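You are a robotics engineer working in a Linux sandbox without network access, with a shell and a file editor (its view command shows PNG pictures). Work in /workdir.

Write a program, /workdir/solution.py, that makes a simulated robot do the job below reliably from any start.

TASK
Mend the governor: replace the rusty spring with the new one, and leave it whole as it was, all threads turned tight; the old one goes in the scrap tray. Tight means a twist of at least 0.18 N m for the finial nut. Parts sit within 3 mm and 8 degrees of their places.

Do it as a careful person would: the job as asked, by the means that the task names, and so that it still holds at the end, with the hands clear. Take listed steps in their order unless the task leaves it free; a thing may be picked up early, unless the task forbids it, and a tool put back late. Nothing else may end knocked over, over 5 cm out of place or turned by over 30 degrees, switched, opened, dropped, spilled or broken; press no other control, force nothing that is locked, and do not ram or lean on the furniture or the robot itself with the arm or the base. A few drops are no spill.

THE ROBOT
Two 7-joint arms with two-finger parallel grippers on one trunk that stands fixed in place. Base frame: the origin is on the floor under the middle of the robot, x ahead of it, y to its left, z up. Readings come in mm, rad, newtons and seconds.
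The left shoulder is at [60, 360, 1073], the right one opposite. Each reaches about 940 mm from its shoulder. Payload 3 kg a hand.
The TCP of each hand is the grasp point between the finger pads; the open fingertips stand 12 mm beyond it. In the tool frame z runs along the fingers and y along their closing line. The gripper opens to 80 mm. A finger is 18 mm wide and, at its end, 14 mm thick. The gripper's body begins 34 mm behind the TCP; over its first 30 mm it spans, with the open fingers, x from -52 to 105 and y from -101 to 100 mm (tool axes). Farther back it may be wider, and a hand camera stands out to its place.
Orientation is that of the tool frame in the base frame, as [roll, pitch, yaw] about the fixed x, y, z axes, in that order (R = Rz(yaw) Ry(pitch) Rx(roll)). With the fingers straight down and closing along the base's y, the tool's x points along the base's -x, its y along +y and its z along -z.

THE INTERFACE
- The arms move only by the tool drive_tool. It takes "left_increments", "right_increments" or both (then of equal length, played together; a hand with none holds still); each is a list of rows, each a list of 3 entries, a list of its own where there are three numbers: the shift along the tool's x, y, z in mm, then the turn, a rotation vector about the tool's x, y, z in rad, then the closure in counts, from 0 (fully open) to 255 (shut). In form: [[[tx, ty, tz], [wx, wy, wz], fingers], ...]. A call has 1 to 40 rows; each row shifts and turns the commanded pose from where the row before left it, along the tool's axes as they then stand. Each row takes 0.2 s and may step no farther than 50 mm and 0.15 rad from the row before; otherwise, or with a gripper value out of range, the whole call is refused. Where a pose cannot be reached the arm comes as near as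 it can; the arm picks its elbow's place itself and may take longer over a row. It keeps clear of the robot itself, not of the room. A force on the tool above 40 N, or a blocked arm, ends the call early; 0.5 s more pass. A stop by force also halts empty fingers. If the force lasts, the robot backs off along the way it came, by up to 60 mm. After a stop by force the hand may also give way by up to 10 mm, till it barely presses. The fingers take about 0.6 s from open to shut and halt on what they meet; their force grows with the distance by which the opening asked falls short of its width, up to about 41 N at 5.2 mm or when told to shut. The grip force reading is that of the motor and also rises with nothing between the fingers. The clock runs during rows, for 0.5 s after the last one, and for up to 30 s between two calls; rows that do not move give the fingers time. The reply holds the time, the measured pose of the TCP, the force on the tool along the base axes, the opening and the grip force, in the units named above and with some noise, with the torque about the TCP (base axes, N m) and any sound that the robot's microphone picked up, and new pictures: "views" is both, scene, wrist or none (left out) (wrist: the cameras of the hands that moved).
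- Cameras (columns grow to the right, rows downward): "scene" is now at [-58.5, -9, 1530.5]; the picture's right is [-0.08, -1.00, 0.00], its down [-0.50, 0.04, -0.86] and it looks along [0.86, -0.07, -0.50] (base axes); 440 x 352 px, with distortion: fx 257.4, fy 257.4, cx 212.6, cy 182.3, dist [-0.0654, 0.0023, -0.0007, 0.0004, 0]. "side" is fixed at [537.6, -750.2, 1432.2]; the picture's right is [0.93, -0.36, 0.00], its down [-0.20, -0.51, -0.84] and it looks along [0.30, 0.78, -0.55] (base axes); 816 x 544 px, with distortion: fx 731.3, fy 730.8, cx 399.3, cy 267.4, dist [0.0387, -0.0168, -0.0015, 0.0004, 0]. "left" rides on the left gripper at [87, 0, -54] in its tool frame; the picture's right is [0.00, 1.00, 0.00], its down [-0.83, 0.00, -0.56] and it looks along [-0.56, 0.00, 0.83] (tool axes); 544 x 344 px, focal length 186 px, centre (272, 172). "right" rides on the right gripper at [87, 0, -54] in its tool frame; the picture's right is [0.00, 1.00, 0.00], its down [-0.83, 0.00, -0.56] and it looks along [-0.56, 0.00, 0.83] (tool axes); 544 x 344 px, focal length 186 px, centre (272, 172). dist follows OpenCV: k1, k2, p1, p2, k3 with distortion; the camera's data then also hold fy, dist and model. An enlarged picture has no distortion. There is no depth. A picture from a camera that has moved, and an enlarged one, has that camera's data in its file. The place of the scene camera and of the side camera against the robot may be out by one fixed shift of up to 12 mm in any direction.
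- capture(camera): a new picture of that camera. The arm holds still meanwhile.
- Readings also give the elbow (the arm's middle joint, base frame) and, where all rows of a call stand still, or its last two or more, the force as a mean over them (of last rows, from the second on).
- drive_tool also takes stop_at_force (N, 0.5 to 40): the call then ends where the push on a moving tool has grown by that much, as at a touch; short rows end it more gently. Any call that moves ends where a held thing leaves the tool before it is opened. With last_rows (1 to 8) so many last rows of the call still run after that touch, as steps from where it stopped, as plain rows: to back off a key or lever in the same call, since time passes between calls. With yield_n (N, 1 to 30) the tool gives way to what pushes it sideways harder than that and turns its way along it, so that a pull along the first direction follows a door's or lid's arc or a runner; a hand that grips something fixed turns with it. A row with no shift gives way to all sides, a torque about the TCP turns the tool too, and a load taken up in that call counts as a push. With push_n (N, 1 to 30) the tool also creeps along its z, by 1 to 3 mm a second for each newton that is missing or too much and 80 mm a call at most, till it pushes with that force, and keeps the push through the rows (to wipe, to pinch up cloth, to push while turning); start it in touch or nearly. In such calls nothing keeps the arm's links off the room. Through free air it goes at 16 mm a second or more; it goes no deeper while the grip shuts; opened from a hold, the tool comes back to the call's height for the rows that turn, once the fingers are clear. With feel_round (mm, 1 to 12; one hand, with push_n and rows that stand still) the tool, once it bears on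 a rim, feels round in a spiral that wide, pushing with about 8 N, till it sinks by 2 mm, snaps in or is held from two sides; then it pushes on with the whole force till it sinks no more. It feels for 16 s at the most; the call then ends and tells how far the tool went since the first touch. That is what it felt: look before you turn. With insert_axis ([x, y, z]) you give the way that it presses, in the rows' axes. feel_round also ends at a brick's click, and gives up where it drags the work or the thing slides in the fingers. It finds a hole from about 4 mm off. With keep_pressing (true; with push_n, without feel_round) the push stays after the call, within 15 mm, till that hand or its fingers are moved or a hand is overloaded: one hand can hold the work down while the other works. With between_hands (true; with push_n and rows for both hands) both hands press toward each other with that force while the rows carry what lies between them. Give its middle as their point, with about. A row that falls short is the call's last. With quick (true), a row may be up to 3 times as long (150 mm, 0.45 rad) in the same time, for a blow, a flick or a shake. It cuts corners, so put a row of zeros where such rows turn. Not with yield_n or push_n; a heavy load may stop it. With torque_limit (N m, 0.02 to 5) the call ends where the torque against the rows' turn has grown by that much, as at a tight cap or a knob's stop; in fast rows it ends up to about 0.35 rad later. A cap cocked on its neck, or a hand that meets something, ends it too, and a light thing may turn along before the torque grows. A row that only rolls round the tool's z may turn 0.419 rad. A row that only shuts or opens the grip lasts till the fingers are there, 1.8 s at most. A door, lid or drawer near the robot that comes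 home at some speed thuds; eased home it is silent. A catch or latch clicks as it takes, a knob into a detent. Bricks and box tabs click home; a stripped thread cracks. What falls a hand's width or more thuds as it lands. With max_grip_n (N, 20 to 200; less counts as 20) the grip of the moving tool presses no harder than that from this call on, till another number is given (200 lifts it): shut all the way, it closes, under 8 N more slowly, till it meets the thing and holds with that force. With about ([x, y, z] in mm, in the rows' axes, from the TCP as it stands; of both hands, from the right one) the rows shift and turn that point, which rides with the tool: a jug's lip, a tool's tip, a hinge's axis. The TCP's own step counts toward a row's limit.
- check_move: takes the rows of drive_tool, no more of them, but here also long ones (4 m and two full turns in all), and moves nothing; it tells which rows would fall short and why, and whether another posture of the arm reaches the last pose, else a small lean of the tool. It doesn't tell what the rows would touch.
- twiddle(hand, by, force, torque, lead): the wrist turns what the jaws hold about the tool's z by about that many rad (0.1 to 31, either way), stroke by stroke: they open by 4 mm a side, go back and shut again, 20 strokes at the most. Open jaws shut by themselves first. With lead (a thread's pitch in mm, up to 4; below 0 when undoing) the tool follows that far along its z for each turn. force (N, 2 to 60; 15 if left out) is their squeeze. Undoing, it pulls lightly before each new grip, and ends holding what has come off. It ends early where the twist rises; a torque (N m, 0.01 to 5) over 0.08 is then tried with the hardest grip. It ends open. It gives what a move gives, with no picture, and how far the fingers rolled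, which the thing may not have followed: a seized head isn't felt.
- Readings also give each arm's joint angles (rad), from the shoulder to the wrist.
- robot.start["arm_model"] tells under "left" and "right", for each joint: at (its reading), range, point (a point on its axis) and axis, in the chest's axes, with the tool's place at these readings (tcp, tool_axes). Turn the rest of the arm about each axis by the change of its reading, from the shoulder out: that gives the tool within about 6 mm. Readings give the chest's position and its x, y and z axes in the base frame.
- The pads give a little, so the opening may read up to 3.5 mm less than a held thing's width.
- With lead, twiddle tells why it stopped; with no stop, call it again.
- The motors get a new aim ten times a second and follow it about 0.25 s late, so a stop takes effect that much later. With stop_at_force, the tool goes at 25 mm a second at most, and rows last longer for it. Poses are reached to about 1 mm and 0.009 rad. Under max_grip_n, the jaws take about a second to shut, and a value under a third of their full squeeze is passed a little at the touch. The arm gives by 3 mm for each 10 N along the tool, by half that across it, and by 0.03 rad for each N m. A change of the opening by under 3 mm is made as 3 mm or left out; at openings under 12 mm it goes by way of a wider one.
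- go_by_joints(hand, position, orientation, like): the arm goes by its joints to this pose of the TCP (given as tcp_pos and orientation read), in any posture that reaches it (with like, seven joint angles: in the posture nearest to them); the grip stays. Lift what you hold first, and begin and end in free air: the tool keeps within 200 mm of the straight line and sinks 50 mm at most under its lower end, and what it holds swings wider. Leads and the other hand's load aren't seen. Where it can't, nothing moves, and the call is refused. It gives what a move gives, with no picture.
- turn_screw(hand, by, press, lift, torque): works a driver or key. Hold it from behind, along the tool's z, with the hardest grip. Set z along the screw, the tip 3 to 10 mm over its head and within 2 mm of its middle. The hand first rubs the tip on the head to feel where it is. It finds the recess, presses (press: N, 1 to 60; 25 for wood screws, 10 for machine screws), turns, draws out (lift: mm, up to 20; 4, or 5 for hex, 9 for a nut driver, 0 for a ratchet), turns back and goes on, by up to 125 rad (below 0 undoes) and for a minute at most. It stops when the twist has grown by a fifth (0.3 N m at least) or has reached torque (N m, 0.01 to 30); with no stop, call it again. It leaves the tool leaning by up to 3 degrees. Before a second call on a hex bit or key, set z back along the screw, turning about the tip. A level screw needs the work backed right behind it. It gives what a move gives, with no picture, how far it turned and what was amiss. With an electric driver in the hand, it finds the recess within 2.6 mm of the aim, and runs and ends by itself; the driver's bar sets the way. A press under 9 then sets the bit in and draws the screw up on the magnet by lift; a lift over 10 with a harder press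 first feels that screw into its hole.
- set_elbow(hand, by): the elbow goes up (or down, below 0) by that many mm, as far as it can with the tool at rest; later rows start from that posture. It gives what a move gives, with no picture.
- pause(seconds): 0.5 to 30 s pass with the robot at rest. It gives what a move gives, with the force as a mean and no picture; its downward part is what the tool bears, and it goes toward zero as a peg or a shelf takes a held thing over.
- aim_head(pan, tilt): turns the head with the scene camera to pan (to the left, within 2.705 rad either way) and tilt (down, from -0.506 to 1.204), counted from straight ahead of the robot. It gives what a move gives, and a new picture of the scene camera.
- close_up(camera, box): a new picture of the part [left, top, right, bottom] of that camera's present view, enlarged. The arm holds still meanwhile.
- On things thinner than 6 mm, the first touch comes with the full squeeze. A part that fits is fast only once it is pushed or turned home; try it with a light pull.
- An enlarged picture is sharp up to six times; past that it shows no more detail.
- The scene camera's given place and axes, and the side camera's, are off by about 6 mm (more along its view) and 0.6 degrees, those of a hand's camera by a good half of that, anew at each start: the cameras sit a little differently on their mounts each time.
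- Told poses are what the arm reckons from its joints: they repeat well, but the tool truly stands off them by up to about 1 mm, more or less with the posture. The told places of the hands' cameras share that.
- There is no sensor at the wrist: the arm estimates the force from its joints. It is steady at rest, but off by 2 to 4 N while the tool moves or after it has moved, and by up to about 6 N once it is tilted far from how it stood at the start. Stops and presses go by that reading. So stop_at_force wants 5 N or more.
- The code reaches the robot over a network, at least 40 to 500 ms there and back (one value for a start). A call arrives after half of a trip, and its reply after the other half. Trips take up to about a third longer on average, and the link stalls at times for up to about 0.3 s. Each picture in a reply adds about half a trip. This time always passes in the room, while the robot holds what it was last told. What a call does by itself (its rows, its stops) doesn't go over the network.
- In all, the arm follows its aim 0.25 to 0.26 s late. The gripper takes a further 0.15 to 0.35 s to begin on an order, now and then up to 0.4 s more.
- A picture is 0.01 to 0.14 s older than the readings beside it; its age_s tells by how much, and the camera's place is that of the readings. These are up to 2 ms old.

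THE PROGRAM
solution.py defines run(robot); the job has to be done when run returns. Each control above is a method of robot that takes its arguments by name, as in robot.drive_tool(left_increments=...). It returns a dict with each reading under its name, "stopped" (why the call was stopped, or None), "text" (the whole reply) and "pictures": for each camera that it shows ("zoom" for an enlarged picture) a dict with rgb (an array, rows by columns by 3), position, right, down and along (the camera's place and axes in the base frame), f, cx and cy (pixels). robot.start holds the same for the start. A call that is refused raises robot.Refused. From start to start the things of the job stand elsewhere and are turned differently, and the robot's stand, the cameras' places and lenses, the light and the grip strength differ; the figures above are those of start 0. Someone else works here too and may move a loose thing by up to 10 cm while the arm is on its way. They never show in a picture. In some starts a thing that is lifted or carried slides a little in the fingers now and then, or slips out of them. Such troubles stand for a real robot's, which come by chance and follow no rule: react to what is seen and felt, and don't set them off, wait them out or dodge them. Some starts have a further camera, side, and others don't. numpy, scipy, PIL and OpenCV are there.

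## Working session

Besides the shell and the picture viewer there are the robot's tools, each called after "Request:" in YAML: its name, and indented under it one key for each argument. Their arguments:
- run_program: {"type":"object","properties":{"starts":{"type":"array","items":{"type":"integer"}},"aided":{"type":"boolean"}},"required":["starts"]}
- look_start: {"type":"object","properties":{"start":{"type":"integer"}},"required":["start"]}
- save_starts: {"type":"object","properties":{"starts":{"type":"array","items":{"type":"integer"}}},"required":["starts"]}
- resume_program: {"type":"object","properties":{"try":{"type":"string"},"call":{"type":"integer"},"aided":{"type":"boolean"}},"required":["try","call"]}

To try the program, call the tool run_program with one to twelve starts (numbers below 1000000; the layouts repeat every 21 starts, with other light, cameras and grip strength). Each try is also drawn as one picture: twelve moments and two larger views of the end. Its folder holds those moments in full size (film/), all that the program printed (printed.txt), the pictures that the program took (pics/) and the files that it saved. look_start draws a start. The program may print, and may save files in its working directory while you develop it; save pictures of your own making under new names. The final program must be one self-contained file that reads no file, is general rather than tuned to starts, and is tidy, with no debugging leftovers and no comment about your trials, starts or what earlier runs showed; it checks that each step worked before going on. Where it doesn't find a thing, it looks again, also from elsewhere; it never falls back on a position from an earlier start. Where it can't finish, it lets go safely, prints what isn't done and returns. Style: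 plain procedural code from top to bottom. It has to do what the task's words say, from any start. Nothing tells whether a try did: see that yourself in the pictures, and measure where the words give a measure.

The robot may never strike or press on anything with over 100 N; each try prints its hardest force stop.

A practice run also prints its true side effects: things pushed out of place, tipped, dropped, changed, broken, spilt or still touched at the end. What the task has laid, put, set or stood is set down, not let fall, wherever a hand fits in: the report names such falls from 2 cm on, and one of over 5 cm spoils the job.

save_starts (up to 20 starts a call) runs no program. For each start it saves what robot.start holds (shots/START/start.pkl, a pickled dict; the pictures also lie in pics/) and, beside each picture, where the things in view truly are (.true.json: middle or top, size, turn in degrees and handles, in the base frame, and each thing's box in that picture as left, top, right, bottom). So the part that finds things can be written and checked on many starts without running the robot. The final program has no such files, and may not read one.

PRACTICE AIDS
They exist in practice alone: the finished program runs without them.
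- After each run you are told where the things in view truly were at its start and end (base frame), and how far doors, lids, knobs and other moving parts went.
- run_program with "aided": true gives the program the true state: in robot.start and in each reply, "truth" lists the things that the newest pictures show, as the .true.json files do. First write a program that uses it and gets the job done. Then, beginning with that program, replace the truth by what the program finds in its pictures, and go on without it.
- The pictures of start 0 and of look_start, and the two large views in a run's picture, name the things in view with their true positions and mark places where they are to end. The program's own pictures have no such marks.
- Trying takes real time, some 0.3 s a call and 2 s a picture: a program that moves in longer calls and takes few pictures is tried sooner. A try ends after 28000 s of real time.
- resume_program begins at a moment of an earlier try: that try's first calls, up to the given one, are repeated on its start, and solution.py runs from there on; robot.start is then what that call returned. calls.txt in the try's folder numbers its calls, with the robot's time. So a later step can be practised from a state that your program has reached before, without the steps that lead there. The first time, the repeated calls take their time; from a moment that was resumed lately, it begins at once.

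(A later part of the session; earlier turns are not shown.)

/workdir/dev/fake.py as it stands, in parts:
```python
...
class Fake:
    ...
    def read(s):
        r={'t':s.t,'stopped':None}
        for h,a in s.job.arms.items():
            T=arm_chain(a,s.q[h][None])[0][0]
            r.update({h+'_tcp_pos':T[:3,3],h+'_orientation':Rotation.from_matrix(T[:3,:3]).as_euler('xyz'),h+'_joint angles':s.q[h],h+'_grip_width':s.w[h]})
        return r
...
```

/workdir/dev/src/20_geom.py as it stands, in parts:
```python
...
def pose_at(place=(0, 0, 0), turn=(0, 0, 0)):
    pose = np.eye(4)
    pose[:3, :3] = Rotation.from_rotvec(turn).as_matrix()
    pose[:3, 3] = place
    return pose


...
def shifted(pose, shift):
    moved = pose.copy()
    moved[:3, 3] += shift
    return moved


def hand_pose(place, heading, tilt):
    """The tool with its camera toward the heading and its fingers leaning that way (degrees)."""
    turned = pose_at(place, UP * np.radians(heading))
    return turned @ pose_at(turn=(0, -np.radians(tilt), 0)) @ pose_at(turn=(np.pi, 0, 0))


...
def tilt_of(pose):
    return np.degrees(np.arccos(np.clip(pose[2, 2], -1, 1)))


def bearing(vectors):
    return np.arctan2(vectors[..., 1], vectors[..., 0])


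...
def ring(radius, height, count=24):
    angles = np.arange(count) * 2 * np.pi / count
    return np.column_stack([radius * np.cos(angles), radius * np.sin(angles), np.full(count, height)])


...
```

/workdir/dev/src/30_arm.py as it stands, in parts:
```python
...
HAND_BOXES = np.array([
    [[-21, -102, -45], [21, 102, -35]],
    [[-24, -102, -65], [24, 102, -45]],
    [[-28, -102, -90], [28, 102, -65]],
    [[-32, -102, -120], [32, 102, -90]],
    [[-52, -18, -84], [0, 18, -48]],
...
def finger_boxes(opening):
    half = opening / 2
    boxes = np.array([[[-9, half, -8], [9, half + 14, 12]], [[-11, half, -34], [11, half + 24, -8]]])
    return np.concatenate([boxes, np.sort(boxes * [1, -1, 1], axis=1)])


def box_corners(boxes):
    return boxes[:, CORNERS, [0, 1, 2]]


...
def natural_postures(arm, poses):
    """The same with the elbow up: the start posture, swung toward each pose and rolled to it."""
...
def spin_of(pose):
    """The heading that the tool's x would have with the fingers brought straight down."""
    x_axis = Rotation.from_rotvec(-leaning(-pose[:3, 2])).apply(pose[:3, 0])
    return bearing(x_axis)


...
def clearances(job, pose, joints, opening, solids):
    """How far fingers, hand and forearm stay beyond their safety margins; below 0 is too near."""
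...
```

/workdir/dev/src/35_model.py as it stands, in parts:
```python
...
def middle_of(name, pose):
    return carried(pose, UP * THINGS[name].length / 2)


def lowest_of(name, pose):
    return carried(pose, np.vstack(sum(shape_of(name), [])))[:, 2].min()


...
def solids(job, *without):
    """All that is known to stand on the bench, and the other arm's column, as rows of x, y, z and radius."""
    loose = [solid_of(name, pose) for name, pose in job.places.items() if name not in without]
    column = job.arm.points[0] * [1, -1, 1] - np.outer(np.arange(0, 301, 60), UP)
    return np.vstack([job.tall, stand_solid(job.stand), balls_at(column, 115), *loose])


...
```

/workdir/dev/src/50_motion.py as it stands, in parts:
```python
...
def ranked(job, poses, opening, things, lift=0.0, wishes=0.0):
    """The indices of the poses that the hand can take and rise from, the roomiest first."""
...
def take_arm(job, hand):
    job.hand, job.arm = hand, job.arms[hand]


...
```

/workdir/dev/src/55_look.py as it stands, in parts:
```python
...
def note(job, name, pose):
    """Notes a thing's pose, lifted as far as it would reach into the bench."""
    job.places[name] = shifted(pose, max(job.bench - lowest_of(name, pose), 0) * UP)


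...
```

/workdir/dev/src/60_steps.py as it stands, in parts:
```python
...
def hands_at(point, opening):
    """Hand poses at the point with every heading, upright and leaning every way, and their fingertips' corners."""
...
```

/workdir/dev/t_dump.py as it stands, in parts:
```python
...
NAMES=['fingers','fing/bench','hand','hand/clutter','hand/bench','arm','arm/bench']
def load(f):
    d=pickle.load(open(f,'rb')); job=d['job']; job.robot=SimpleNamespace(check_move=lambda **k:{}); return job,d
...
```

Request:
run_program:
  starts: [84,105,126,147,168]
  aided: true

```text
start 84: the program ran to its end; ended at 965 s after 316 calls; force stops 0; side effects: none; picture: runs/061_start84/film.png
truly, at the start (base frame, mm): spring middle [866.0, -128.0, 751.0], turned -88.0 degrees; governor sleeve middle [800.0, -155.0, 850.0], turned -90.0 degrees; three-ball governor head middle [805.0, -155.0, 886.0], turned -90.0 degrees; finial nut middle [800.0, -155.0, 925.0], turned -90.0 degrees; rusty spring middle [800.0, -155.0, 826.0], turned -90.0 degrees; scrap tray top [735.0, -5.0, 744.0], turned -90.0 degrees
truly, at the end (base frame, mm): spring middle [800.0, -155.0, 826.0], turned 15.0 degrees; governor sleeve middle [800.0, -155.0, 850.0], turned 180.0 degrees; three-ball governor head middle [805.0, -155.0, 886.0], turned -90.0 degrees; finial nut middle [800.0, -155.0, 925.0], turned -87.0 degrees; rusty spring middle [734.0, -2.0, 758.0], turned 128.0 degrees; scrap tray top [735.0, -5.0, 744.0], turned -90.0 degrees
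truly, parts that move: brown card box right side turns from 90 (shut) to 0 (open) degrees: 0 at the start, 0 to 0 on the way, 0 at the end; brown card box right back ear turns from 90 (shut) to 0 (open) degrees: 0 at the start, 0 to 0 on the way, 0 at the end; brown card box right front ear turns from 90 (shut) to 0 (open) degrees: -0 at the start, -0 to -0 on the way, -0 at the end; brown card box right lid wing turns from 90 (shut) to 0 (open) degrees: 0 at the start, 0 to 0 on the way, 0 at the end; brown card box inner wall turns from 90 (shut) to 0 (open) degrees: 0 at the start, 0 to 0 on the way, 0 at the end; brown card box front wall turns from 90 (shut) to 0 (open) degrees: -0 at the start, -0 to -0 on the way, -0 at the end
The governor is mended.

start 105: the program ran to its end; ended at 1275 s after 405 calls; force stops 0; side effects: none; picture: runs/061_start105/film.png
truly, at the start (base frame, mm): spring middle [866.0, -128.0, 751.0], turned -88.0 degrees; governor sleeve middle [800.0, -155.0, 850.0], turned -90.0 degrees; three-ball governor head middle [805.0, -155.0, 886.0], turned -90.0 degrees; finial nut middle [800.0, -155.0, 925.0], turned -90.0 degrees; rusty spring middle [800.0, -155.0, 826.0], turned -90.0 degrees; scrap tray top [735.0, -5.0, 744.0], turned -90.0 degrees
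truly, at the end (base frame, mm): spring middle [800.0, -155.0, 826.0], turned -54.0 degrees; governor sleeve middle [800.0, -155.0, 850.0], turned -161.0 degrees; three-ball governor head middle [805.0, -155.0, 886.0], turned -92.0 degrees; finial nut middle [800.0, -155.0, 925.0], turned -102.0 degrees; rusty spring middle [732.0, 0.0, 758.0], turned 124.0 degrees; scrap tray top [735.0, -5.0, 744.0], turned -90.0 degrees
truly, parts that move: brown card box right side turns from 90 (shut) to 0 (open) degrees: 0 at the start, 0 to 0 on the way, 0 at the end; brown card box right back ear turns from 90 (shut) to 0 (open) degrees: 0 at the start, 0 to 0 on the way, 0 at the end; brown card box right front ear turns from 90 (shut) to 0 (open) degrees: -0 at the start, -0 to -0 on the way, -0 at the end; brown card box right lid wing turns from 90 (shut) to 0 (open) degrees: 0 at the start, 0 to 0 on the way, 0 at the end; brown card box inner wall turns from 90 (shut) to 0 (open) degrees: 0 at the start, 0 to 0 on the way, 0 at the end; brown card box front wall turns from 90 (shut) to 0 (open) degrees: -0 at the start, -0 to -0 on the way, -0 at the end
The governor is mended.

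start 126: the program ran to its end; ended at 923 s after 281 calls; force stops 0; side effects: none; picture: runs/061_start126/film.png
truly, at the start (base frame, mm): spring middle [866.0, -129.0, 751.0], turned -88.0 degrees; governor sleeve middle [800.0, -155.0, 850.0], turned -90.0 degrees; three-ball governor head middle [805.0, -155.0, 886.0], turned -90.0 degrees; finial nut middle [800.0, -155.0, 925.0], turned -90.0 degrees; rusty spring middle [800.0, -155.0, 826.0], turned -90.0 degrees; scrap tray top [735.0, -5.0, 744.0], turned -90.0 degrees
truly, at the end (base frame, mm): spring middle [871.0, -175.0, 751.0], turned -87.0 degrees; governor sleeve middle [639.0, -233.0, 750.0], turned -89.0 degrees; three-ball governor head middle [679.0, -137.0, 766.0], turned -90.0 degrees; finial nut middle [709.0, -232.0, 753.0], turned -2.0 degrees; rusty spring middle [731.0, -11.0, 758.0], turned -3.0 degrees; scrap tray top [735.0, -5.0, 744.0], turned -90.0 degrees
truly, parts that move: brown card box right side turns from 90 (shut) to 0 (open) degrees: 0 at the start, 0 to 0 on the way, 0 at the end; brown card box right back ear turns from 90 (shut) to 0 (open) degrees: 0 at the start, 0 to 0 on the way, 0 at the end; brown card box right front ear turns from 90 (shut) to 0 (open) degrees: -0 at the start, -0 to -0 on the way, -0 at the end; brown card box right lid wing turns from 90 (shut) to 0 (open) degrees: 0 at the start, 0 to 0 on the way, 0 at the end; brown card box front wall turns from 90 (shut) to 0 (open) degrees: -0 at the start, -0 to -0 on the way, -0 at the end
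Stopped: neither hand finds a way to the new spring. Not done: new spring to the spindle, sleeve to the spindle, head to the spindle, nut to the spindle

start 147: the program ran to its end; ended at 1039 s after 313 calls; force stops 0; side effects: none; picture: runs/061_start147/film.png
truly, at the start (base frame, mm): spring middle [866.0, -128.0, 751.0], turned -88.0 degrees; governor sleeve middle [800.0, -155.0, 850.0], turned -90.0 degrees; three-ball governor head middle [805.0, -155.0, 886.0], turned -90.0 degrees; finial nut middle [800.0, -155.0, 925.0], turned -90.0 degrees; rusty spring middle [800.0, -155.0, 826.0], turned -90.0 degrees; scrap tray top [735.0, -5.0, 744.0], turned -90.0 degrees; pressure gauge middle [650.0, 114.0, 749.0], turned -82.0 degrees
truly, at the end (base frame, mm): spring middle [800.0, -155.0, 826.0], turned -38.0 degrees; governor sleeve middle [800.0, -155.0, 850.0], turned -161.0 degrees; three-ball governor head middle [805.0, -155.0, 886.0], turned -91.0 degrees; finial nut middle [800.0, -155.0, 925.0], turned -130.0 degrees; rusty spring middle [732.0, 0.0, 758.0], turned 116.0 degrees; scrap tray top [735.0, -5.0, 744.0], turned -90.0 degrees
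truly, parts that move: brown card box right side turns from 90 (shut) to 0 (open) degrees: 0 at the start, 0 to 0 on the way, 0 at the end; brown card box right back ear turns from 90 (shut) to 0 (open) degrees: 0 at the start, 0 to 0 on the way, 0 at the end; brown card box right front ear turns from 90 (shut) to 0 (open) degrees: -0 at the start, -0 to -0 on the way, -0 at the end; brown card box right lid wing turns from 90 (shut) to 0 (open) degrees: 0 at the start, 0 to 0 on the way, 0 at the end; brown card box inner wall turns from 90 (shut) to 0 (open) degrees: 0 at the start, 0 to 0 on the way, 0 at the end; brown card box front wall turns from 90 (shut) to 0 (open) degrees: -0 at the start, -0 to -0 on the way, -0 at the end; brown card box wall top turns from 90 (shut) to 0 (open) degrees: -0 at the start, -0 to -0 on the way, -0 at the end
The governor is mended.

start 168: the program ran to its end; ended at 718 s after 231 calls; force stops 0; side effects: none; picture: runs/061_start168/film.png
truly, at the start (base frame, mm): spring middle [866.0, -128.0, 751.0], turned -88.0 degrees; governor sleeve middle [800.0, -155.0, 850.0], turned -90.0 degrees; three-ball governor head middle [805.0, -155.0, 886.0], turned -90.0 degrees; finial nut middle [800.0, -155.0, 925.0], turned -90.0 degrees; rusty spring middle [800.0, -155.0, 826.0], turned -90.0 degrees; scrap tray top [735.0, -5.0, 744.0], turned -90.0 degrees
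truly, at the end (base frame, mm): spring middle [867.0, -135.0, 751.0], turned 94.0 degrees; governor sleeve middle [638.0, -245.0, 750.0], turned -90.0 degrees; three-ball governor head middle [669.0, -149.0, 766.0], turned -90.0 degrees; finial nut middle [711.0, -233.0, 753.0], turned -2.0 degrees; rusty spring middle [734.0, -12.0, 758.0], turned 1.0 degrees; scrap tray top [735.0, -5.0, 744.0], turned -90.0 degrees
truly, parts that move: brown card box right side turns from 90 (shut) to 0 (open) degrees: 0 at the start, 0 to 0 on the way, 0 at the end; brown card box right back ear turns from 90 (shut) to 0 (open) degrees: 0 at the start, 0 to 0 on the way, 0 at the end; brown card box right front ear turns from 90 (shut) to 0 (open) degrees: -0 at the start, -0 to -0 on the way, -0 at the end; brown card box right lid wing turns from 90 (shut) to 0 (open) degrees: 0 at the start, 0 to 0 on the way, 0 at the end; brown card box inner wall turns from 90 (shut) to 0 (open) degrees: 0 at the start, 0 to 0 on the way, 0 at the end; brown card box front wall turns from 90 (shut) to 0 (open) degrees: -0 at the start, -0 to -0 on the way, -0 at the end
Stopped: neither hand finds a way to the new spring. Not done: new spring to the spindle, sleeve to the spindle, head to the spindle, nut to the spindle
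```

```bash
cd /workdir; for s in 126 168 105 84 147; do echo == $s; awk '/bring new spring/{p=1} /bring sleeve spindle/{p=0} p' runs/061_start$s/log.txt | grep -E 'nudge|= pick|travel failed|check_move|stop|fit.*new spring' | awk '!/ fit/ || !(c++%3)' | sed -e 's/ q \[[^]]*\]//' -e 's/moved \[[^]]*\]//' | cut -c1-170 | head -16; done; ls runs/061_start126 runs/061_start168 | grep dump
```

```text
== 126
 424.6 #144      nudge new spring
 499.8 #152      = pick held None tcp [ 860.8 -115.   807.9] tilt 26 head 90 w 0.0 g 29.8 cpu 113.0
 526.5 #171        fit18 new spring found 0.89 mid [ 869.3 -176.9  749.9] tilt 90.0  | err [ 0.3  1.1 -1.1] true tilt 90 yaw -87.0
 526.5 #171      nudge new spring
 526.5 #171      = pick held None tcp [ 799.6 -190.9  903.3] tilt 0 head 90 w 0.0 g 30.6 cpu 147.8
 581.0 #189        fit21 new spring found 0.88 mid [ 869.3 -177.1  750. ] tilt 90.0  | err [ 0.3  0.9 -1. ] true tilt 90 yaw -87.0
 581.0 #189      nudge new spring
 651.4 #196      = pick held None tcp [ 868.6 -194.1  806.1] tilt 14 head 180 w 0.0 g 30.4 cpu 140.1
 679.5 #216        fit24 new spring found 0.87 mid [ 867.7 -113.3  748.9] tilt 90.0  | err [-0.3  1.7 -2.1] true tilt 90 yaw -88.0
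 679.5 #216      nudge new spring
 749.0 #223      = pick held None tcp [863.  -98.1 807.6] tilt 26 head 105 w 0.0 g 30.5 cpu 84.1
 775.7 #242        fit27 new spring found 0.89 mid [ 870.5 -174.1  750. ] tilt 90.0  | err [-0.5  0.9 -1. ] true tilt 90 yaw -87.0
 775.7 #242      nudge new spring
 775.7 #242      = pick held None tcp [ 800.3 -190.   904.4] tilt 0 head 90 w 0.0 g 30.4 cpu 132.8
 831.3 #261        fit30 new spring found 0.90 mid [ 870.6 -173.7  749.8] tilt 90.0  | err [-0.4  1.3 -1.2] true tilt 90 yaw -87.0
 831.3 #261      nudge new spring
== 168
 406.5 #146      nudge new spring
 483.3 #154      = pick held None tcp [ 862.2 -113.7  807.7] tilt 26 head 90 w 0.0 g 32.0 cpu 106.0
 511.7 #173        fit18 new spring found 0.95 mid [ 867.9 -133.5  749.5] tilt 90.0  | err [ 0.9  1.5 -1.5] true tilt 90 yaw 94.0
 511.7 #173      nudge new spring
 511.7 #173      = pick held None tcp [ 722.6 -174.   904.4] tilt 0 head 90 w 0.0 g 31.6 cpu 161.7
 567.1 #191        fit21 new spring found 0.97 mid [ 866.7 -134.3  751.4] tilt 90.0  | err [-0.3  0.7  0.4] true tilt 90 yaw 94.0
 567.1 #191      nudge new spring
 567.1 #191      = pick held None tcp [ 721.7 -173.5  903.9] tilt 0 head 90 w 0.0 g 32.2 cpu 166.8
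 624.3 #210        fit24 new spring found 0.97 mid [ 868.2 -133.9  749.5] tilt 90.0  | err [ 1.2  1.1 -1.5] true tilt 90 yaw 94.0
 624.3 #210      nudge new spring
 624.3 #210      = pick held None tcp [ 722.1 -173.3  904. ] tilt 0 head 90 w 0.0 g 31.8 cpu 155.9
 679.9 #228        fit27 new spring found 0.97 mid [ 867.5 -133.5  750. ] tilt 90.0  | err [ 0.5  1.5 -1. ] true tilt 90 yaw 94.0
 679.9 #228      nudge new spring
== 105
 415.4 #148      nudge new spring
 495.0 #157      = pick held None tcp [ 861.  -114.7  806.1] tilt 26 head 90 w 0.0 g 24.5 cpu 107.0
 522.8 #176        fit18 new spring found 0.89 mid [ 870.  -190.4  750.7] tilt 90.0  | err [ 0.  -0.4 -0.3] true tilt 90 yaw -87.0
 526.2 #177        travel failed to [ 868.1 -191.5  805.1] dump 2 tcp [ 800.3 -205.4  903.2] tilt 0 head 90 w 43.4 g 0.0
 526.2 #177      nudge new spring
 597.4 #184      = pick held None tcp [ 869.6 -206.9  805.8] tilt 14 head -180 w 0.0 g 26.9 cpu 166.6
 625.3 #203        fit21 new spring found 0.99 mid [ 867.7 -124.5  749.8] tilt 90.0  | err [ 0.7  0.5 -1.2] true tilt 90 yaw -87.0
 625.3 #203      nudge new spring
 697.0 #211      = pick held None tcp [ 862.2 -113.1  808.5] tilt 26 head 90 w 0.0 g 27.0 cpu 81.7
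 725.0 #230        fit24 new spring found 0.88 mid [ 873.2 -192.3  750.4] tilt 90.0  | err [ 0.2 -0.3 -0.6] true tilt 90 yaw -85.0
 725.0 #230      nudge new spring
 795.7 #237      = pick held None tcp [ 871.7 -208.6  804.7] tilt 14 head 180 w 0.0 g 27.4 cpu 159.5
 827.0 #259        fit27 new spring found 0.86 mid [866.2 -66.7 749.4] tilt 90.0  | err [ 1.2  0.3 -1.6] true tilt 90 yaw 94.0
 837.7 #265        fit30 new spring found 0.99 mid [865.1 -67.2 750.4] tilt 90.0  | err [ 0.1 -0.2 -0.6] true tilt 90 yaw 94.0
 844.8 #269      = pick held new spring tcp [863.  -68.4 788.2] tilt 20 head -165 w 20.8 g 34.5 cpu 1.6
 859.0 #275          > drive_tool {'stop_at_force': 6} tcp [624.3 -64.6 758.9] w 20.8 F [0.5 0.7 1. ] | stopped in row 12 (right hand): touch; the commanded pose now lies
== 84
 451.8 #148      nudge new spring
 529.6 #157      = pick held None tcp [ 861.4 -114.4  807.1] tilt 26 head 90 w 0.0 g 24.9 cpu 110.1
 552.7 #176        fit18 new spring found 0.79 mid [ 869.5 -191.7  750.7] tilt 90.0  | err [-1.5  0.3 -0.3] true tilt 90 yaw -87.0
 564.0 #182        fit21 new spring found 0.97 mid [ 871.3 -192.2  750.6] tilt 90.0  | err [ 0.3 -0.2 -0.4] true tilt 90 yaw -87.0
 571.6 #186      = pick held new spring tcp [ 868.9 -192.   789.7] tilt 14 head 180 w 20.8 g 35.7 cpu 2.8
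 586.6 #192          > drive_tool {'stop_at_force': 6} tcp [623.2 -64.3 760.5] w 20.8 F [-0.7  1.4  0.7] | stopped in row 12 (right hand): touch; the commanded pose now l
 615.1 #213        fit24 new spring found 0.70 mid [622.1 -66.7 751.5] tilt 89.3  | err [-0.9  0.3  0.5] true tilt 90 yaw -113.0
 628.1 #222      = pick held new spring tcp [617.3 -65.4 786.9] tilt 10 head 156 w 21.0 g 36.2 cpu 0.3
 643.1 #229          > drive_tool {'stop_at_force': 6} tcp [ 794.8 -153.2  929.3] w 21.0 F [0.4 1.2 0.9] | stopped in row 11 (right hand): touch; the commanded pose now l
 644.3 #230          > drive_tool {'stop_at_force': 6} tcp [ 794.7 -153.3  929.3] w 21.0 F [0.6 1.3 1. ] | stopped in row 3 (right hand): touch; the commanded pose now li
 657.8 #232          > drive_tool {'stop_at_force': 6} tcp [ 794.7 -153.   831.1] w 21.0 F [0.2 0.5 1. ] | stopped in row 7 (right hand): touch; the commanded pose now li
 660.5 #235        fit27 new spring found 0.91 mid [ 800.  -154.8  824.3] tilt 0.0  | err [-0.   0.2 -1.7] true tilt 180 yaw 15.0
== 147
 539.1 #150      nudge new spring
 616.9 #159      = pick held None tcp [ 860.2 -114.3  806.9] tilt 26 head 90 w 0.0 g 25.4 cpu 108.1
 643.6 #178        fit18 new spring found 0.88 mid [ 869.4 -195.7  750.9] tilt 90.0  | err [-1.6  0.3 -0.1] true tilt 90 yaw -86.0
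 654.6 #183        fit21 new spring found 0.99 mid [ 869.2 -196.4  750.3] tilt 90.0  | err [-1.8 -0.4 -0.7] true tilt 90 yaw -86.0
 661.9 #187      = pick held new spring tcp [ 863.2 -196.6  787. ] tilt 8 head -180 w 21.1 g 34.5 cpu 4.6
 676.3 #193          > drive_tool {'stop_at_force': 6} tcp [ 599.9 -178.9  756.4] w 21.1 F [-1.1 -0.2  1.5] | stopped in row 12 (right hand): touch; the commanded pose no
 705.1 #214        fit24 new spring found 0.96 mid [ 602.9 -170.6  749.9] tilt 88.5  | err [-1.1  0.4 -1.1] true tilt 90 yaw -15.0
 716.3 #223      = pick held new spring tcp [ 601.8 -176.7  787.8] tilt 10 head -105 w 21.1 g 33.4 cpu 0.3
 725.5 #229          > drive_tool {'stop_at_force': 6} tcp [ 795.7 -151.3  942.6] w 21.1 F [ 1.8 -0.2  0.7] | stopped in row 6 (right hand): touch; the commanded pose now
 727.5 #230          > drive_tool {'stop_at_force': 6} tcp [ 795.6 -151.2  930.3] w 21.1 F [-0.1  0.6  2.3] | stopped in row 7 (right hand): touch; the commanded pose now
 728.8 #231          > drive_tool {'stop_at_force': 6} tcp [ 795.6 -151.2  930.3] w 21.1 F [ 0.1 -1.   2.5] | stopped in row 3 (right hand): touch; the commanded pose now
 740.8 #233          > drive_tool {'stop_at_force': 6} tcp [ 796.1 -150.8  832.2] w 21.1 F [ 0.3 -0.1  2.6] | stopped in row 8 (right hand): touch; the commanded pose now
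 743.4 #236        fit27 new spring found 0.90 mid [ 798.9 -155.5  824.9] tilt 0.0  | err [-1.1 -0.5 -1.1] true tilt 180 yaw -38.0
dump01_ready.pkl
dump02_fail.pkl
dump01_ready.pkl
dump02_fail.pkl
```

```bash
cd /workdir && cat > dev/t_off.py <<'EOF'
exec(open('dev/t_dump.py').read().split("if __name__")[0])
job,d=load('runs/061_start168/dump02_fail.pkl')
name='new spring'; p0=job.places[name]; m=middle_of(name,p0)
for y in map(float,sys.argv[1:]):
    job.places[name]=place=shifted(p0,[866.5-m[0],y-m[1],0]); core=middle_of(name,place); out=[]
    for hand in ('right','left'):
        take_arm(job,hand)
        hands,tips=hands_at(core,80)
        back=np.maximum((tips[...,2].min(1)-lowest_of(name,place)-2.5)/hands[:,2,2],0)
        usable=(back<10)&(np.abs(hands[:,2,1])<0.45)
        for ax,ay in product((0,6,-6),(13,-13,26,-26)):
            near=[h@pose_at((ax,ay,-b)) for h,b in zip(hands[usable],back[usable])]
            r=ranked(job,near,80,solids(job),30)
            if r: out.append((hand[0],ax,ay,len(r),round(180-tilt_of(near[r[0]])),round(np.degrees(spin_of(near[r[0]])))))
    print(y,out,flush=True)
EOF
(timeout 560 python dev/t_off.py -128 -120 -110 -100 -90 > /tmp/o1.txt 2>&1 & timeout 560 python dev/t_off.py -135 -145 -155 -165 -175 > /tmp/o2.txt 2>&1; wait); cat /tmp/o1.txt /tmp/o2.txt
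```

```text
Traceback (most recent call last):
  File "/workdir/dev/t_off.py", line 3, in <module>
    name='new spring'; p0=job.places[name]; m=middle_of(name,p0)
                          ~~~~~~~~~~^^^^^^
KeyError: 'new spring'
Traceback (most recent call last):
  File "/workdir/dev/t_off.py", line 3, in <module>
    name='new spring'; p0=job.places[name]; m=middle_of(name,p0)
                          ~~~~~~~~~~^^^^^^
KeyError: 'new spring'
```

```bash
cd /workdir && sed -i 's#runs/061_start168/dump02_fail.pkl#runs/059_start84/dump02_fail.pkl#; s#^name=.new spring.; p0#name="new spring"; note(job,name,job.places[name]); p0#' dev/t_off.py && (timeout 560 python dev/t_off.py -128 -120 -110 -100 -90 > /tmp/o1.txt 2>&1 & timeout 560 python dev/t_off.py -135 -145 -155 -165 -175 > /tmp/o2.txt 2>&1; wait); cat /tmp/o1.txt /tmp/o2.txt
```

```text
-128.0 []
-120.0 []
-110.0 []
-100.0 [('r', 6, -26, 1, 20, 15), ('r', -6, 26, 1, 20, -165)]
-90.0 [('r', 0, 13, 1, 20, -165), ('r', 0, 26, 1, 20, -165), ('r', 0, -26, 1, 20, 15), ('r', -6, 13, 1, 20, -165)]
-135.0 []
-145.0 []
-155.0 []
-165.0 []
-175.0 []
```

```bash
cd /workdir && cat > dev/t_off.py <<'EOF'
exec(open('dev/t_dump.py').read().split("if __name__")[0])
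job,d=load('runs/059_start84/dump02_fail.pkl')
name="new spring"; note(job,name,job.places[name]); p0=job.places[name]; m=middle_of(name,p0)
print(job.arm.limits[3], job.arm.points[0])
y=float(sys.argv[1])
job.places[name]=place=shifted(p0,[866.5-m[0],y-m[1],0]); core=middle_of(name,place)
leans=np.vstack([(0,0,0)]+[ring(np.radians(l),0,36) for l in (4,8,11,14,17,20,26,32,38,44,52,60,70)])
H=(np.array([pose_at(core,l) for l in leans])[:,None]@[hand_pose((0,0,0),h,0) for h in range(0,360,15)]).reshape(-1,4,4)
for opening in (44,0):
  corners=box_corners(finger_boxes(opening)[::2]).reshape(-1,3)
  tips=corners@H[:,:3,:3].transpose(0,2,1)+core
  back=np.maximum((tips[...,2].min(1)-job.bench-2.5)/H[:,2,2],0)
  ok=(back<12)&(np.abs(H[:,2,1])<0.45)
  for ax in (0,-9,9):
    P=np.array([h@pose_at((ax,0,-b)) for h,b in zip(H[ok],back[ok])])
    allc=box_corners(HAND_BOXES).reshape(-1,3); P=P[(P[:,2,:3]@allc.T).min(1)+P[:,2,3]>job.bench+1]
    q,room=natural_postures(job.arm,P); th=solids(job) if opening else solids(job,name)
    res=[]
    for p,j,r in zip(P,q,room):
        if r>-0.4: c=clearances(job,p,j,opening,th); res.append((c.min(),r,NAMES[c.argmin()],round(180-tilt_of(p)),round(np.degrees(bearing(-p[:3,2]))),round(np.degrees(spin_of(p))),round(j[3],2)))
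    for lim in (0.03,-0.15,-0.3):
        b=sorted([x for x in res if x[1]>lim],reverse=True)[:2]
        print(opening,ax,lim,[(round(x[0],1),round(x[1],2),*x[2:]) for x in b])
EOF
(timeout 560 python dev/t_off.py -128 > /tmp/o1.txt 2>&1 & timeout 560 python dev/t_off.py -160 > /tmp/o2.txt 2>&1; wait); sed 's/np.float64//g' /tmp/o1.txt /tmp/o2.txt; grep -h 'check_move: short' runs/05*/log.txt runs/06*/log.txt | cut -c12-200 | head -5
```

```text
[0.1  3.04] [  60.2 -360.  1073. ]
44 0 0.03 [((-13.0), (0.45), 'hand', 52, 150, -30, (1.0)), ((-13.0), (0.43), 'hand', 44, 150, -30, (0.98))]
44 0 -0.15 [((-13.0), (0.45), 'hand', 52, 150, -30, (1.0)), ((-13.0), (0.43), 'hand', 44, 150, -30, (0.98))]
44 0 -0.3 [((-13.0), (0.45), 'hand', 52, 150, -30, (1.0)), ((-13.0), (0.43), 'hand', 44, 150, -30, (0.98))]
44 -9 0.03 [((-13.0), (0.37), 'hand', 38, 150, 150, (0.93)), ((-13.0), (0.23), 'hand', 38, 140, 135, (0.78))]
44 -9 -0.15 [((-12.9), (0.01), 'fing/bench', 20, 140, -15, (0.56)), ((-13.0), (0.37), 'hand', 38, 150, 150, (0.93))]
44 -9 -0.3 [((-12.9), (0.01), 'fing/bench', 20, 140, -15, (0.56)), ((-13.0), (0.37), 'hand', 38, 150, 150, (0.93))]
44 9 0.03 [((-13.0), (0.45), 'hand', 60, 150, -30, (1.01)), ((-13.0), (0.44), 'hand', 52, 150, -30, (0.99))]
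44 9 -0.15 [((-12.9), (0.02), 'fing/bench', 20, 140, 165, (0.57)), ((-13.0), (0.45), 'hand', 60, 150, -30, (1.01))]
44 9 -0.3 [((-12.9), (0.02), 'fing/bench', 20, 140, 165, (0.57)), ((-13.0), (0.45), 'hand', 60, 150, -30, (1.01))]
0 0 0.03 [((-2.7), (0.04), 'hand', 26, 140, 90, (0.6)), ((-8.0), (0.35), 'hand', 32, 150, 120, (0.94))]
0 0 -0.15 [((-2.7), (0.04), 'hand', 26, 140, 90, (0.6)), ((-5.5), (0.02), 'arm', 26, 140, 15, (0.57))]
0 0 -0.3 [((-2.7), (0.04), 'hand', 26, 140, 90, (0.6)), ((-5.5), (0.02), 'arm', 26, 140, 15, (0.57))]
0 -9 0.03 [((-6.2), (0.21), 'arm', 26, 150, -90, (0.76)), ((-6.7), (0.17), 'arm', 26, 150, -105, (0.73))]
0 -9 -0.15 [((-6.2), (0.21), 'arm', 26, 150, -90, (0.76)), ((-6.7), (0.17), 'arm', 26, 150, -105, (0.73))]
0 -9 -0.3 [((-6.2), (0.21), 'arm', 26, 150, -90, (0.76)), ((-6.7), (0.17), 'arm', 26, 150, -105, (0.73))]
0 9 0.03 [((-4.7), (0.1), 'fing/bench', 26, 150, 90, (0.77)), ((-7.6), (0.17), 'arm', 26, 160, 90, (0.9))]
0 9 -0.15 [((-4.7), (0.1), 'fing/bench', 26, 150, 90, (0.77)), ((-7.2), (0.02), 'hand', 32, 140, -15, (0.58))]
0 9 -0.3 [((-4.7), (0.1), 'fing/bench', 26, 150, 90, (0.77)), ((-7.2), (0.02), 'hand', 32, 140, -15, (0.58))]
[0.1  3.04] [  60.2 -360.  1073. ]
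44 0 0.03 [((-7.2), (0.17), 'arm', 17, -120, 30, (0.73)), ((-8.0), (0.38), 'hand', 26, -120, -135, (0.93))]
44 0 -0.15 [((-7.2), (0.17), 'arm', 17, -120, 30, (0.73)), ((-8.0), (0.38), 'hand', 26, -120, -135, (0.93))]
44 0 -0.3 [((-7.2), (0.17), 'arm', 17, -120, 30, (0.73)), ((-8.0), (0.38), 'hand', 26, -120, -135, (0.93))]
44 -9 0.03 [((-8.0), (0.31), 'hand', 26, -120, -135, (0.86)), ((-8.0), (0.3), 'hand', 26, -120, -120, (0.85))]
44 -9 -0.15 [((-8.0), (0.31), 'hand', 26, -120, -135, (0.86)), ((-8.0), (0.3), 'hand', 26, -120, -120, (0.85))]
44 -9 -0.3 [((-8.0), (0.31), 'hand', 26, -120, -135, (0.86)), ((-8.0), (0.3), 'hand', 26, -120, -120, (0.85))]
44 9 0.03 [((-8.0), (0.1), 'hand', 26, -110, 60, (0.66)), ((-8.7), (0.06), 'arm', 14, -110, -150, (0.61))]
44 9 -0.15 [((-8.0), (0.1), 'hand', 26, -110, 60, (0.66)), ((-8.0), (-0.03), 'hand', 14, -110, -135, (0.53))]
44 9 -0.3 [((-8.0), (0.1), 'hand', 26, -110, 60, (0.66)), ((-8.0), (-0.03), 'hand', 14, -110, -135, (0.53))]
0 0 0.03 [((-0.1), (0.22), 'hand/bench', 26, -110, 165, (0.77)), ((-1.6), (0.05), 'arm', 20, -110, 180, (0.6))]
0 0 -0.15 [((-0.1), (0.22), 'hand/bench', 26, -110, 165, (0.77)), ((-1.6), (0.05), 'arm', 20, -110, 180, (0.6))]
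0 0 -0.3 [((-0.1), (0.22), 'hand/bench', 26, -110, 165, (0.77)), ((-1.6), (0.05), 'arm', 20, -110, 180, (0.6))]
0 -9 0.03 [((-2.3), (0.27), 'hand', 26, -120, 180, (0.83)), ((-4.5), (0.07), 'arm', 20, -120, 180, (0.62))]
0 -9 -0.15 [((-2.3), (0.27), 'hand', 26, -120, 180, (0.83)), ((-4.5), (0.07), 'arm', 20, -120, 180, (0.62))]
0 -9 -0.3 [((-2.3), (0.27), 'hand', 26, -120, 180, (0.83)), ((-4.5), (0.07), 'arm', 20, -120, 180, (0.62))]
0 9 0.03 [((-0.6), (0.13), 'hand', 26, -100, 165, (0.68)), ((-0.8), (0.05), 'hand/bench', 26, -110, -30, (0.61))]
0 9 -0.15 [((0.7), (-0.04), 'arm', 20, -100, 180, (0.52)), ((-0.6), (0.13), 'hand', 26, -100, 165, (0.68))]
0 9 -0.3 [((0.7), (-0.04), 'arm', 20, -100, 180, (0.52)), ((-0.6), (0.13), 'hand', 26, -100, 165, (0.68))]
        check_move: short [ 411.8 -196.4  765.5] 31 top 1021 row 16: the arm would meet the other arm; short by 24.0 mm and 0.087 rad; another posture of the arm reaches t
        check_move: short [ 411.8 -196.4  765.5] 32 top 1051 row 15: the arm would meet the other arm; short by 21.0 mm and 0.07 rad; another posture of the arm reaches th
        check_move: short [ 411.8 -196.4  765.5] 34 top 1081 row 15: the arm would meet the other arm; short by 12.0 mm and 0.035 rad; another posture of the arm reaches t
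```

```bash
cd /workdir && cat > dev/t_tip.py <<'EOF'
exec(open('dev/t_dump.py').read().split("if __name__")[0])
job,d=load('runs/059_start84/dump02_fail.pkl')
th=solids(job,'new spring'); opening=float(sys.argv[1])
leans=np.vstack([(0,0,0)]+[ring(np.radians(l),0,36) for l in (8,14,20,26,32,38,44)])
H=(np.array([pose_at((0,0,0),l) for l in leans])[:,None]@[hand_pose((0,0,0),h,0) for h in range(0,360,15)]).reshape(-1,4,4)
tip=np.array([0,opening/2+7,12.0]) if opening else np.array([0,0,12.0])
corners=box_corners(finger_boxes(opening)[:1 if opening else None:2]).reshape(-1,3)
allc=box_corners(np.concatenate([HAND_BOXES,finger_boxes(opening)])).reshape(-1,3)
for h in (4,13,21):
  row=[]
  for y in (-110,-120,-128,-138,-148,-158,-168,-178,-190):
    n=0;best=None
    for x in (858,866,874):
        P=H.copy(); P[:,:3,3]=np.array([x,y,0])-H[:,:3,:3]@tip
        P[:,2,3]=job.bench+h-(H[:,2,:3]@corners.T).min(1)
        r=ranked(job,P,opening,th,30)
        n+=len(r)
        if r and best is None: p=P[r[0]]; best=(x,round(180-tilt_of(p)),round(np.degrees(bearing(-p[:3,2]))),round(np.degrees(spin_of(p))))
    row.append((y,n,best) if n else (y,0))
  print(opening,'h',h,row,flush=True)
EOF
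(timeout 570 python dev/t_tip.py 0 > /tmp/o1.txt 2>&1 & timeout 570 python dev/t_tip.py 80 > /tmp/o2.txt 2>&1; wait); cat /tmp/o1.txt /tmp/o2.txt
```

```text
0.0 h 4 [(-110, 11, (858, 26, 150, -90)), (-120, 2, (858, 26, 140, -90)), (-128, 0), (-138, 0), (-148, 1, (858, 26, -100, 180)), (-158, 3, (858, 26, -100, 180)), (-168, 1, (858, 20, -110, 180)), (-178, 3, (858, 14, -110, 180)), (-190, 18, (858, 14, -120, 180))]
0.0 h 13 [(-110, 31, (858, 38, 140, -75)), (-120, 7, (858, 26, 140, -90)), (-128, 2, (858, 32, 130, -90)), (-138, 0), (-148, 3, (858, 26, -100, 180)), (-158, 8, (858, 26, -100, 180)), (-168, 14, (858, 20, -110, 180)), (-178, 20, (858, 20, -110, 165)), (-190, 58, (858, 20, -120, 165))]
0.0 h 21 [(-110, 56, (858, 38, 140, -75)), (-120, 16, (858, 38, 140, -75)), (-128, 6, (858, 32, 130, -90)), (-138, 1, (858, 32, -100, 180)), (-148, 12, (858, 32, -100, 180)), (-158, 23, (858, 26, -100, 180)), (-168, 39, (858, 20, -100, 180)), (-178, 67, (858, 20, -120, 165)), (-190, 169, (858, 20, -120, 165))]
80.0 h 4 [(-110, 3, (858, 14, -140, 15)), (-120, 0), (-128, 0), (-138, 0), (-148, 0), (-158, 4, (858, 8, -170, 180)), (-168, 18, (858, 8, 160, 180)), (-178, 37, (858, 8, 140, 180)), (-190, 88, (858, 38, -110, -15))]
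80.0 h 13 [(-110, 15, (858, 38, 150, -105)), (-120, 5, (858, 44, 130, -150)), (-128, 1, (866, 14, 180, 15)), (-138, 0), (-148, 8, (858, 8, -130, 180)), (-158, 28, (858, 8, -130, 180)), (-168, 54, (858, 8, -130, 180)), (-178, 114, (858, 8, -130, 180)), (-190, 206, (858, 8, -140, 165))]
80.0 h 21 [(-110, 32, (858, 44, 150, -90)), (-120, 13, (858, 44, 150, -90)), (-128, 4, (858, 14, 120, 60)), (-138, 5, (858, 14, -120, 180)), (-148, 23, (858, 14, -120, 180)), (-158, 56, (858, 8, -120, 180)), (-168, 107, (858, 8, -120, 180)), (-178, 176, (858, 8, -130, 165)), (-190, 334, (858, 8, -140, 165))]
```

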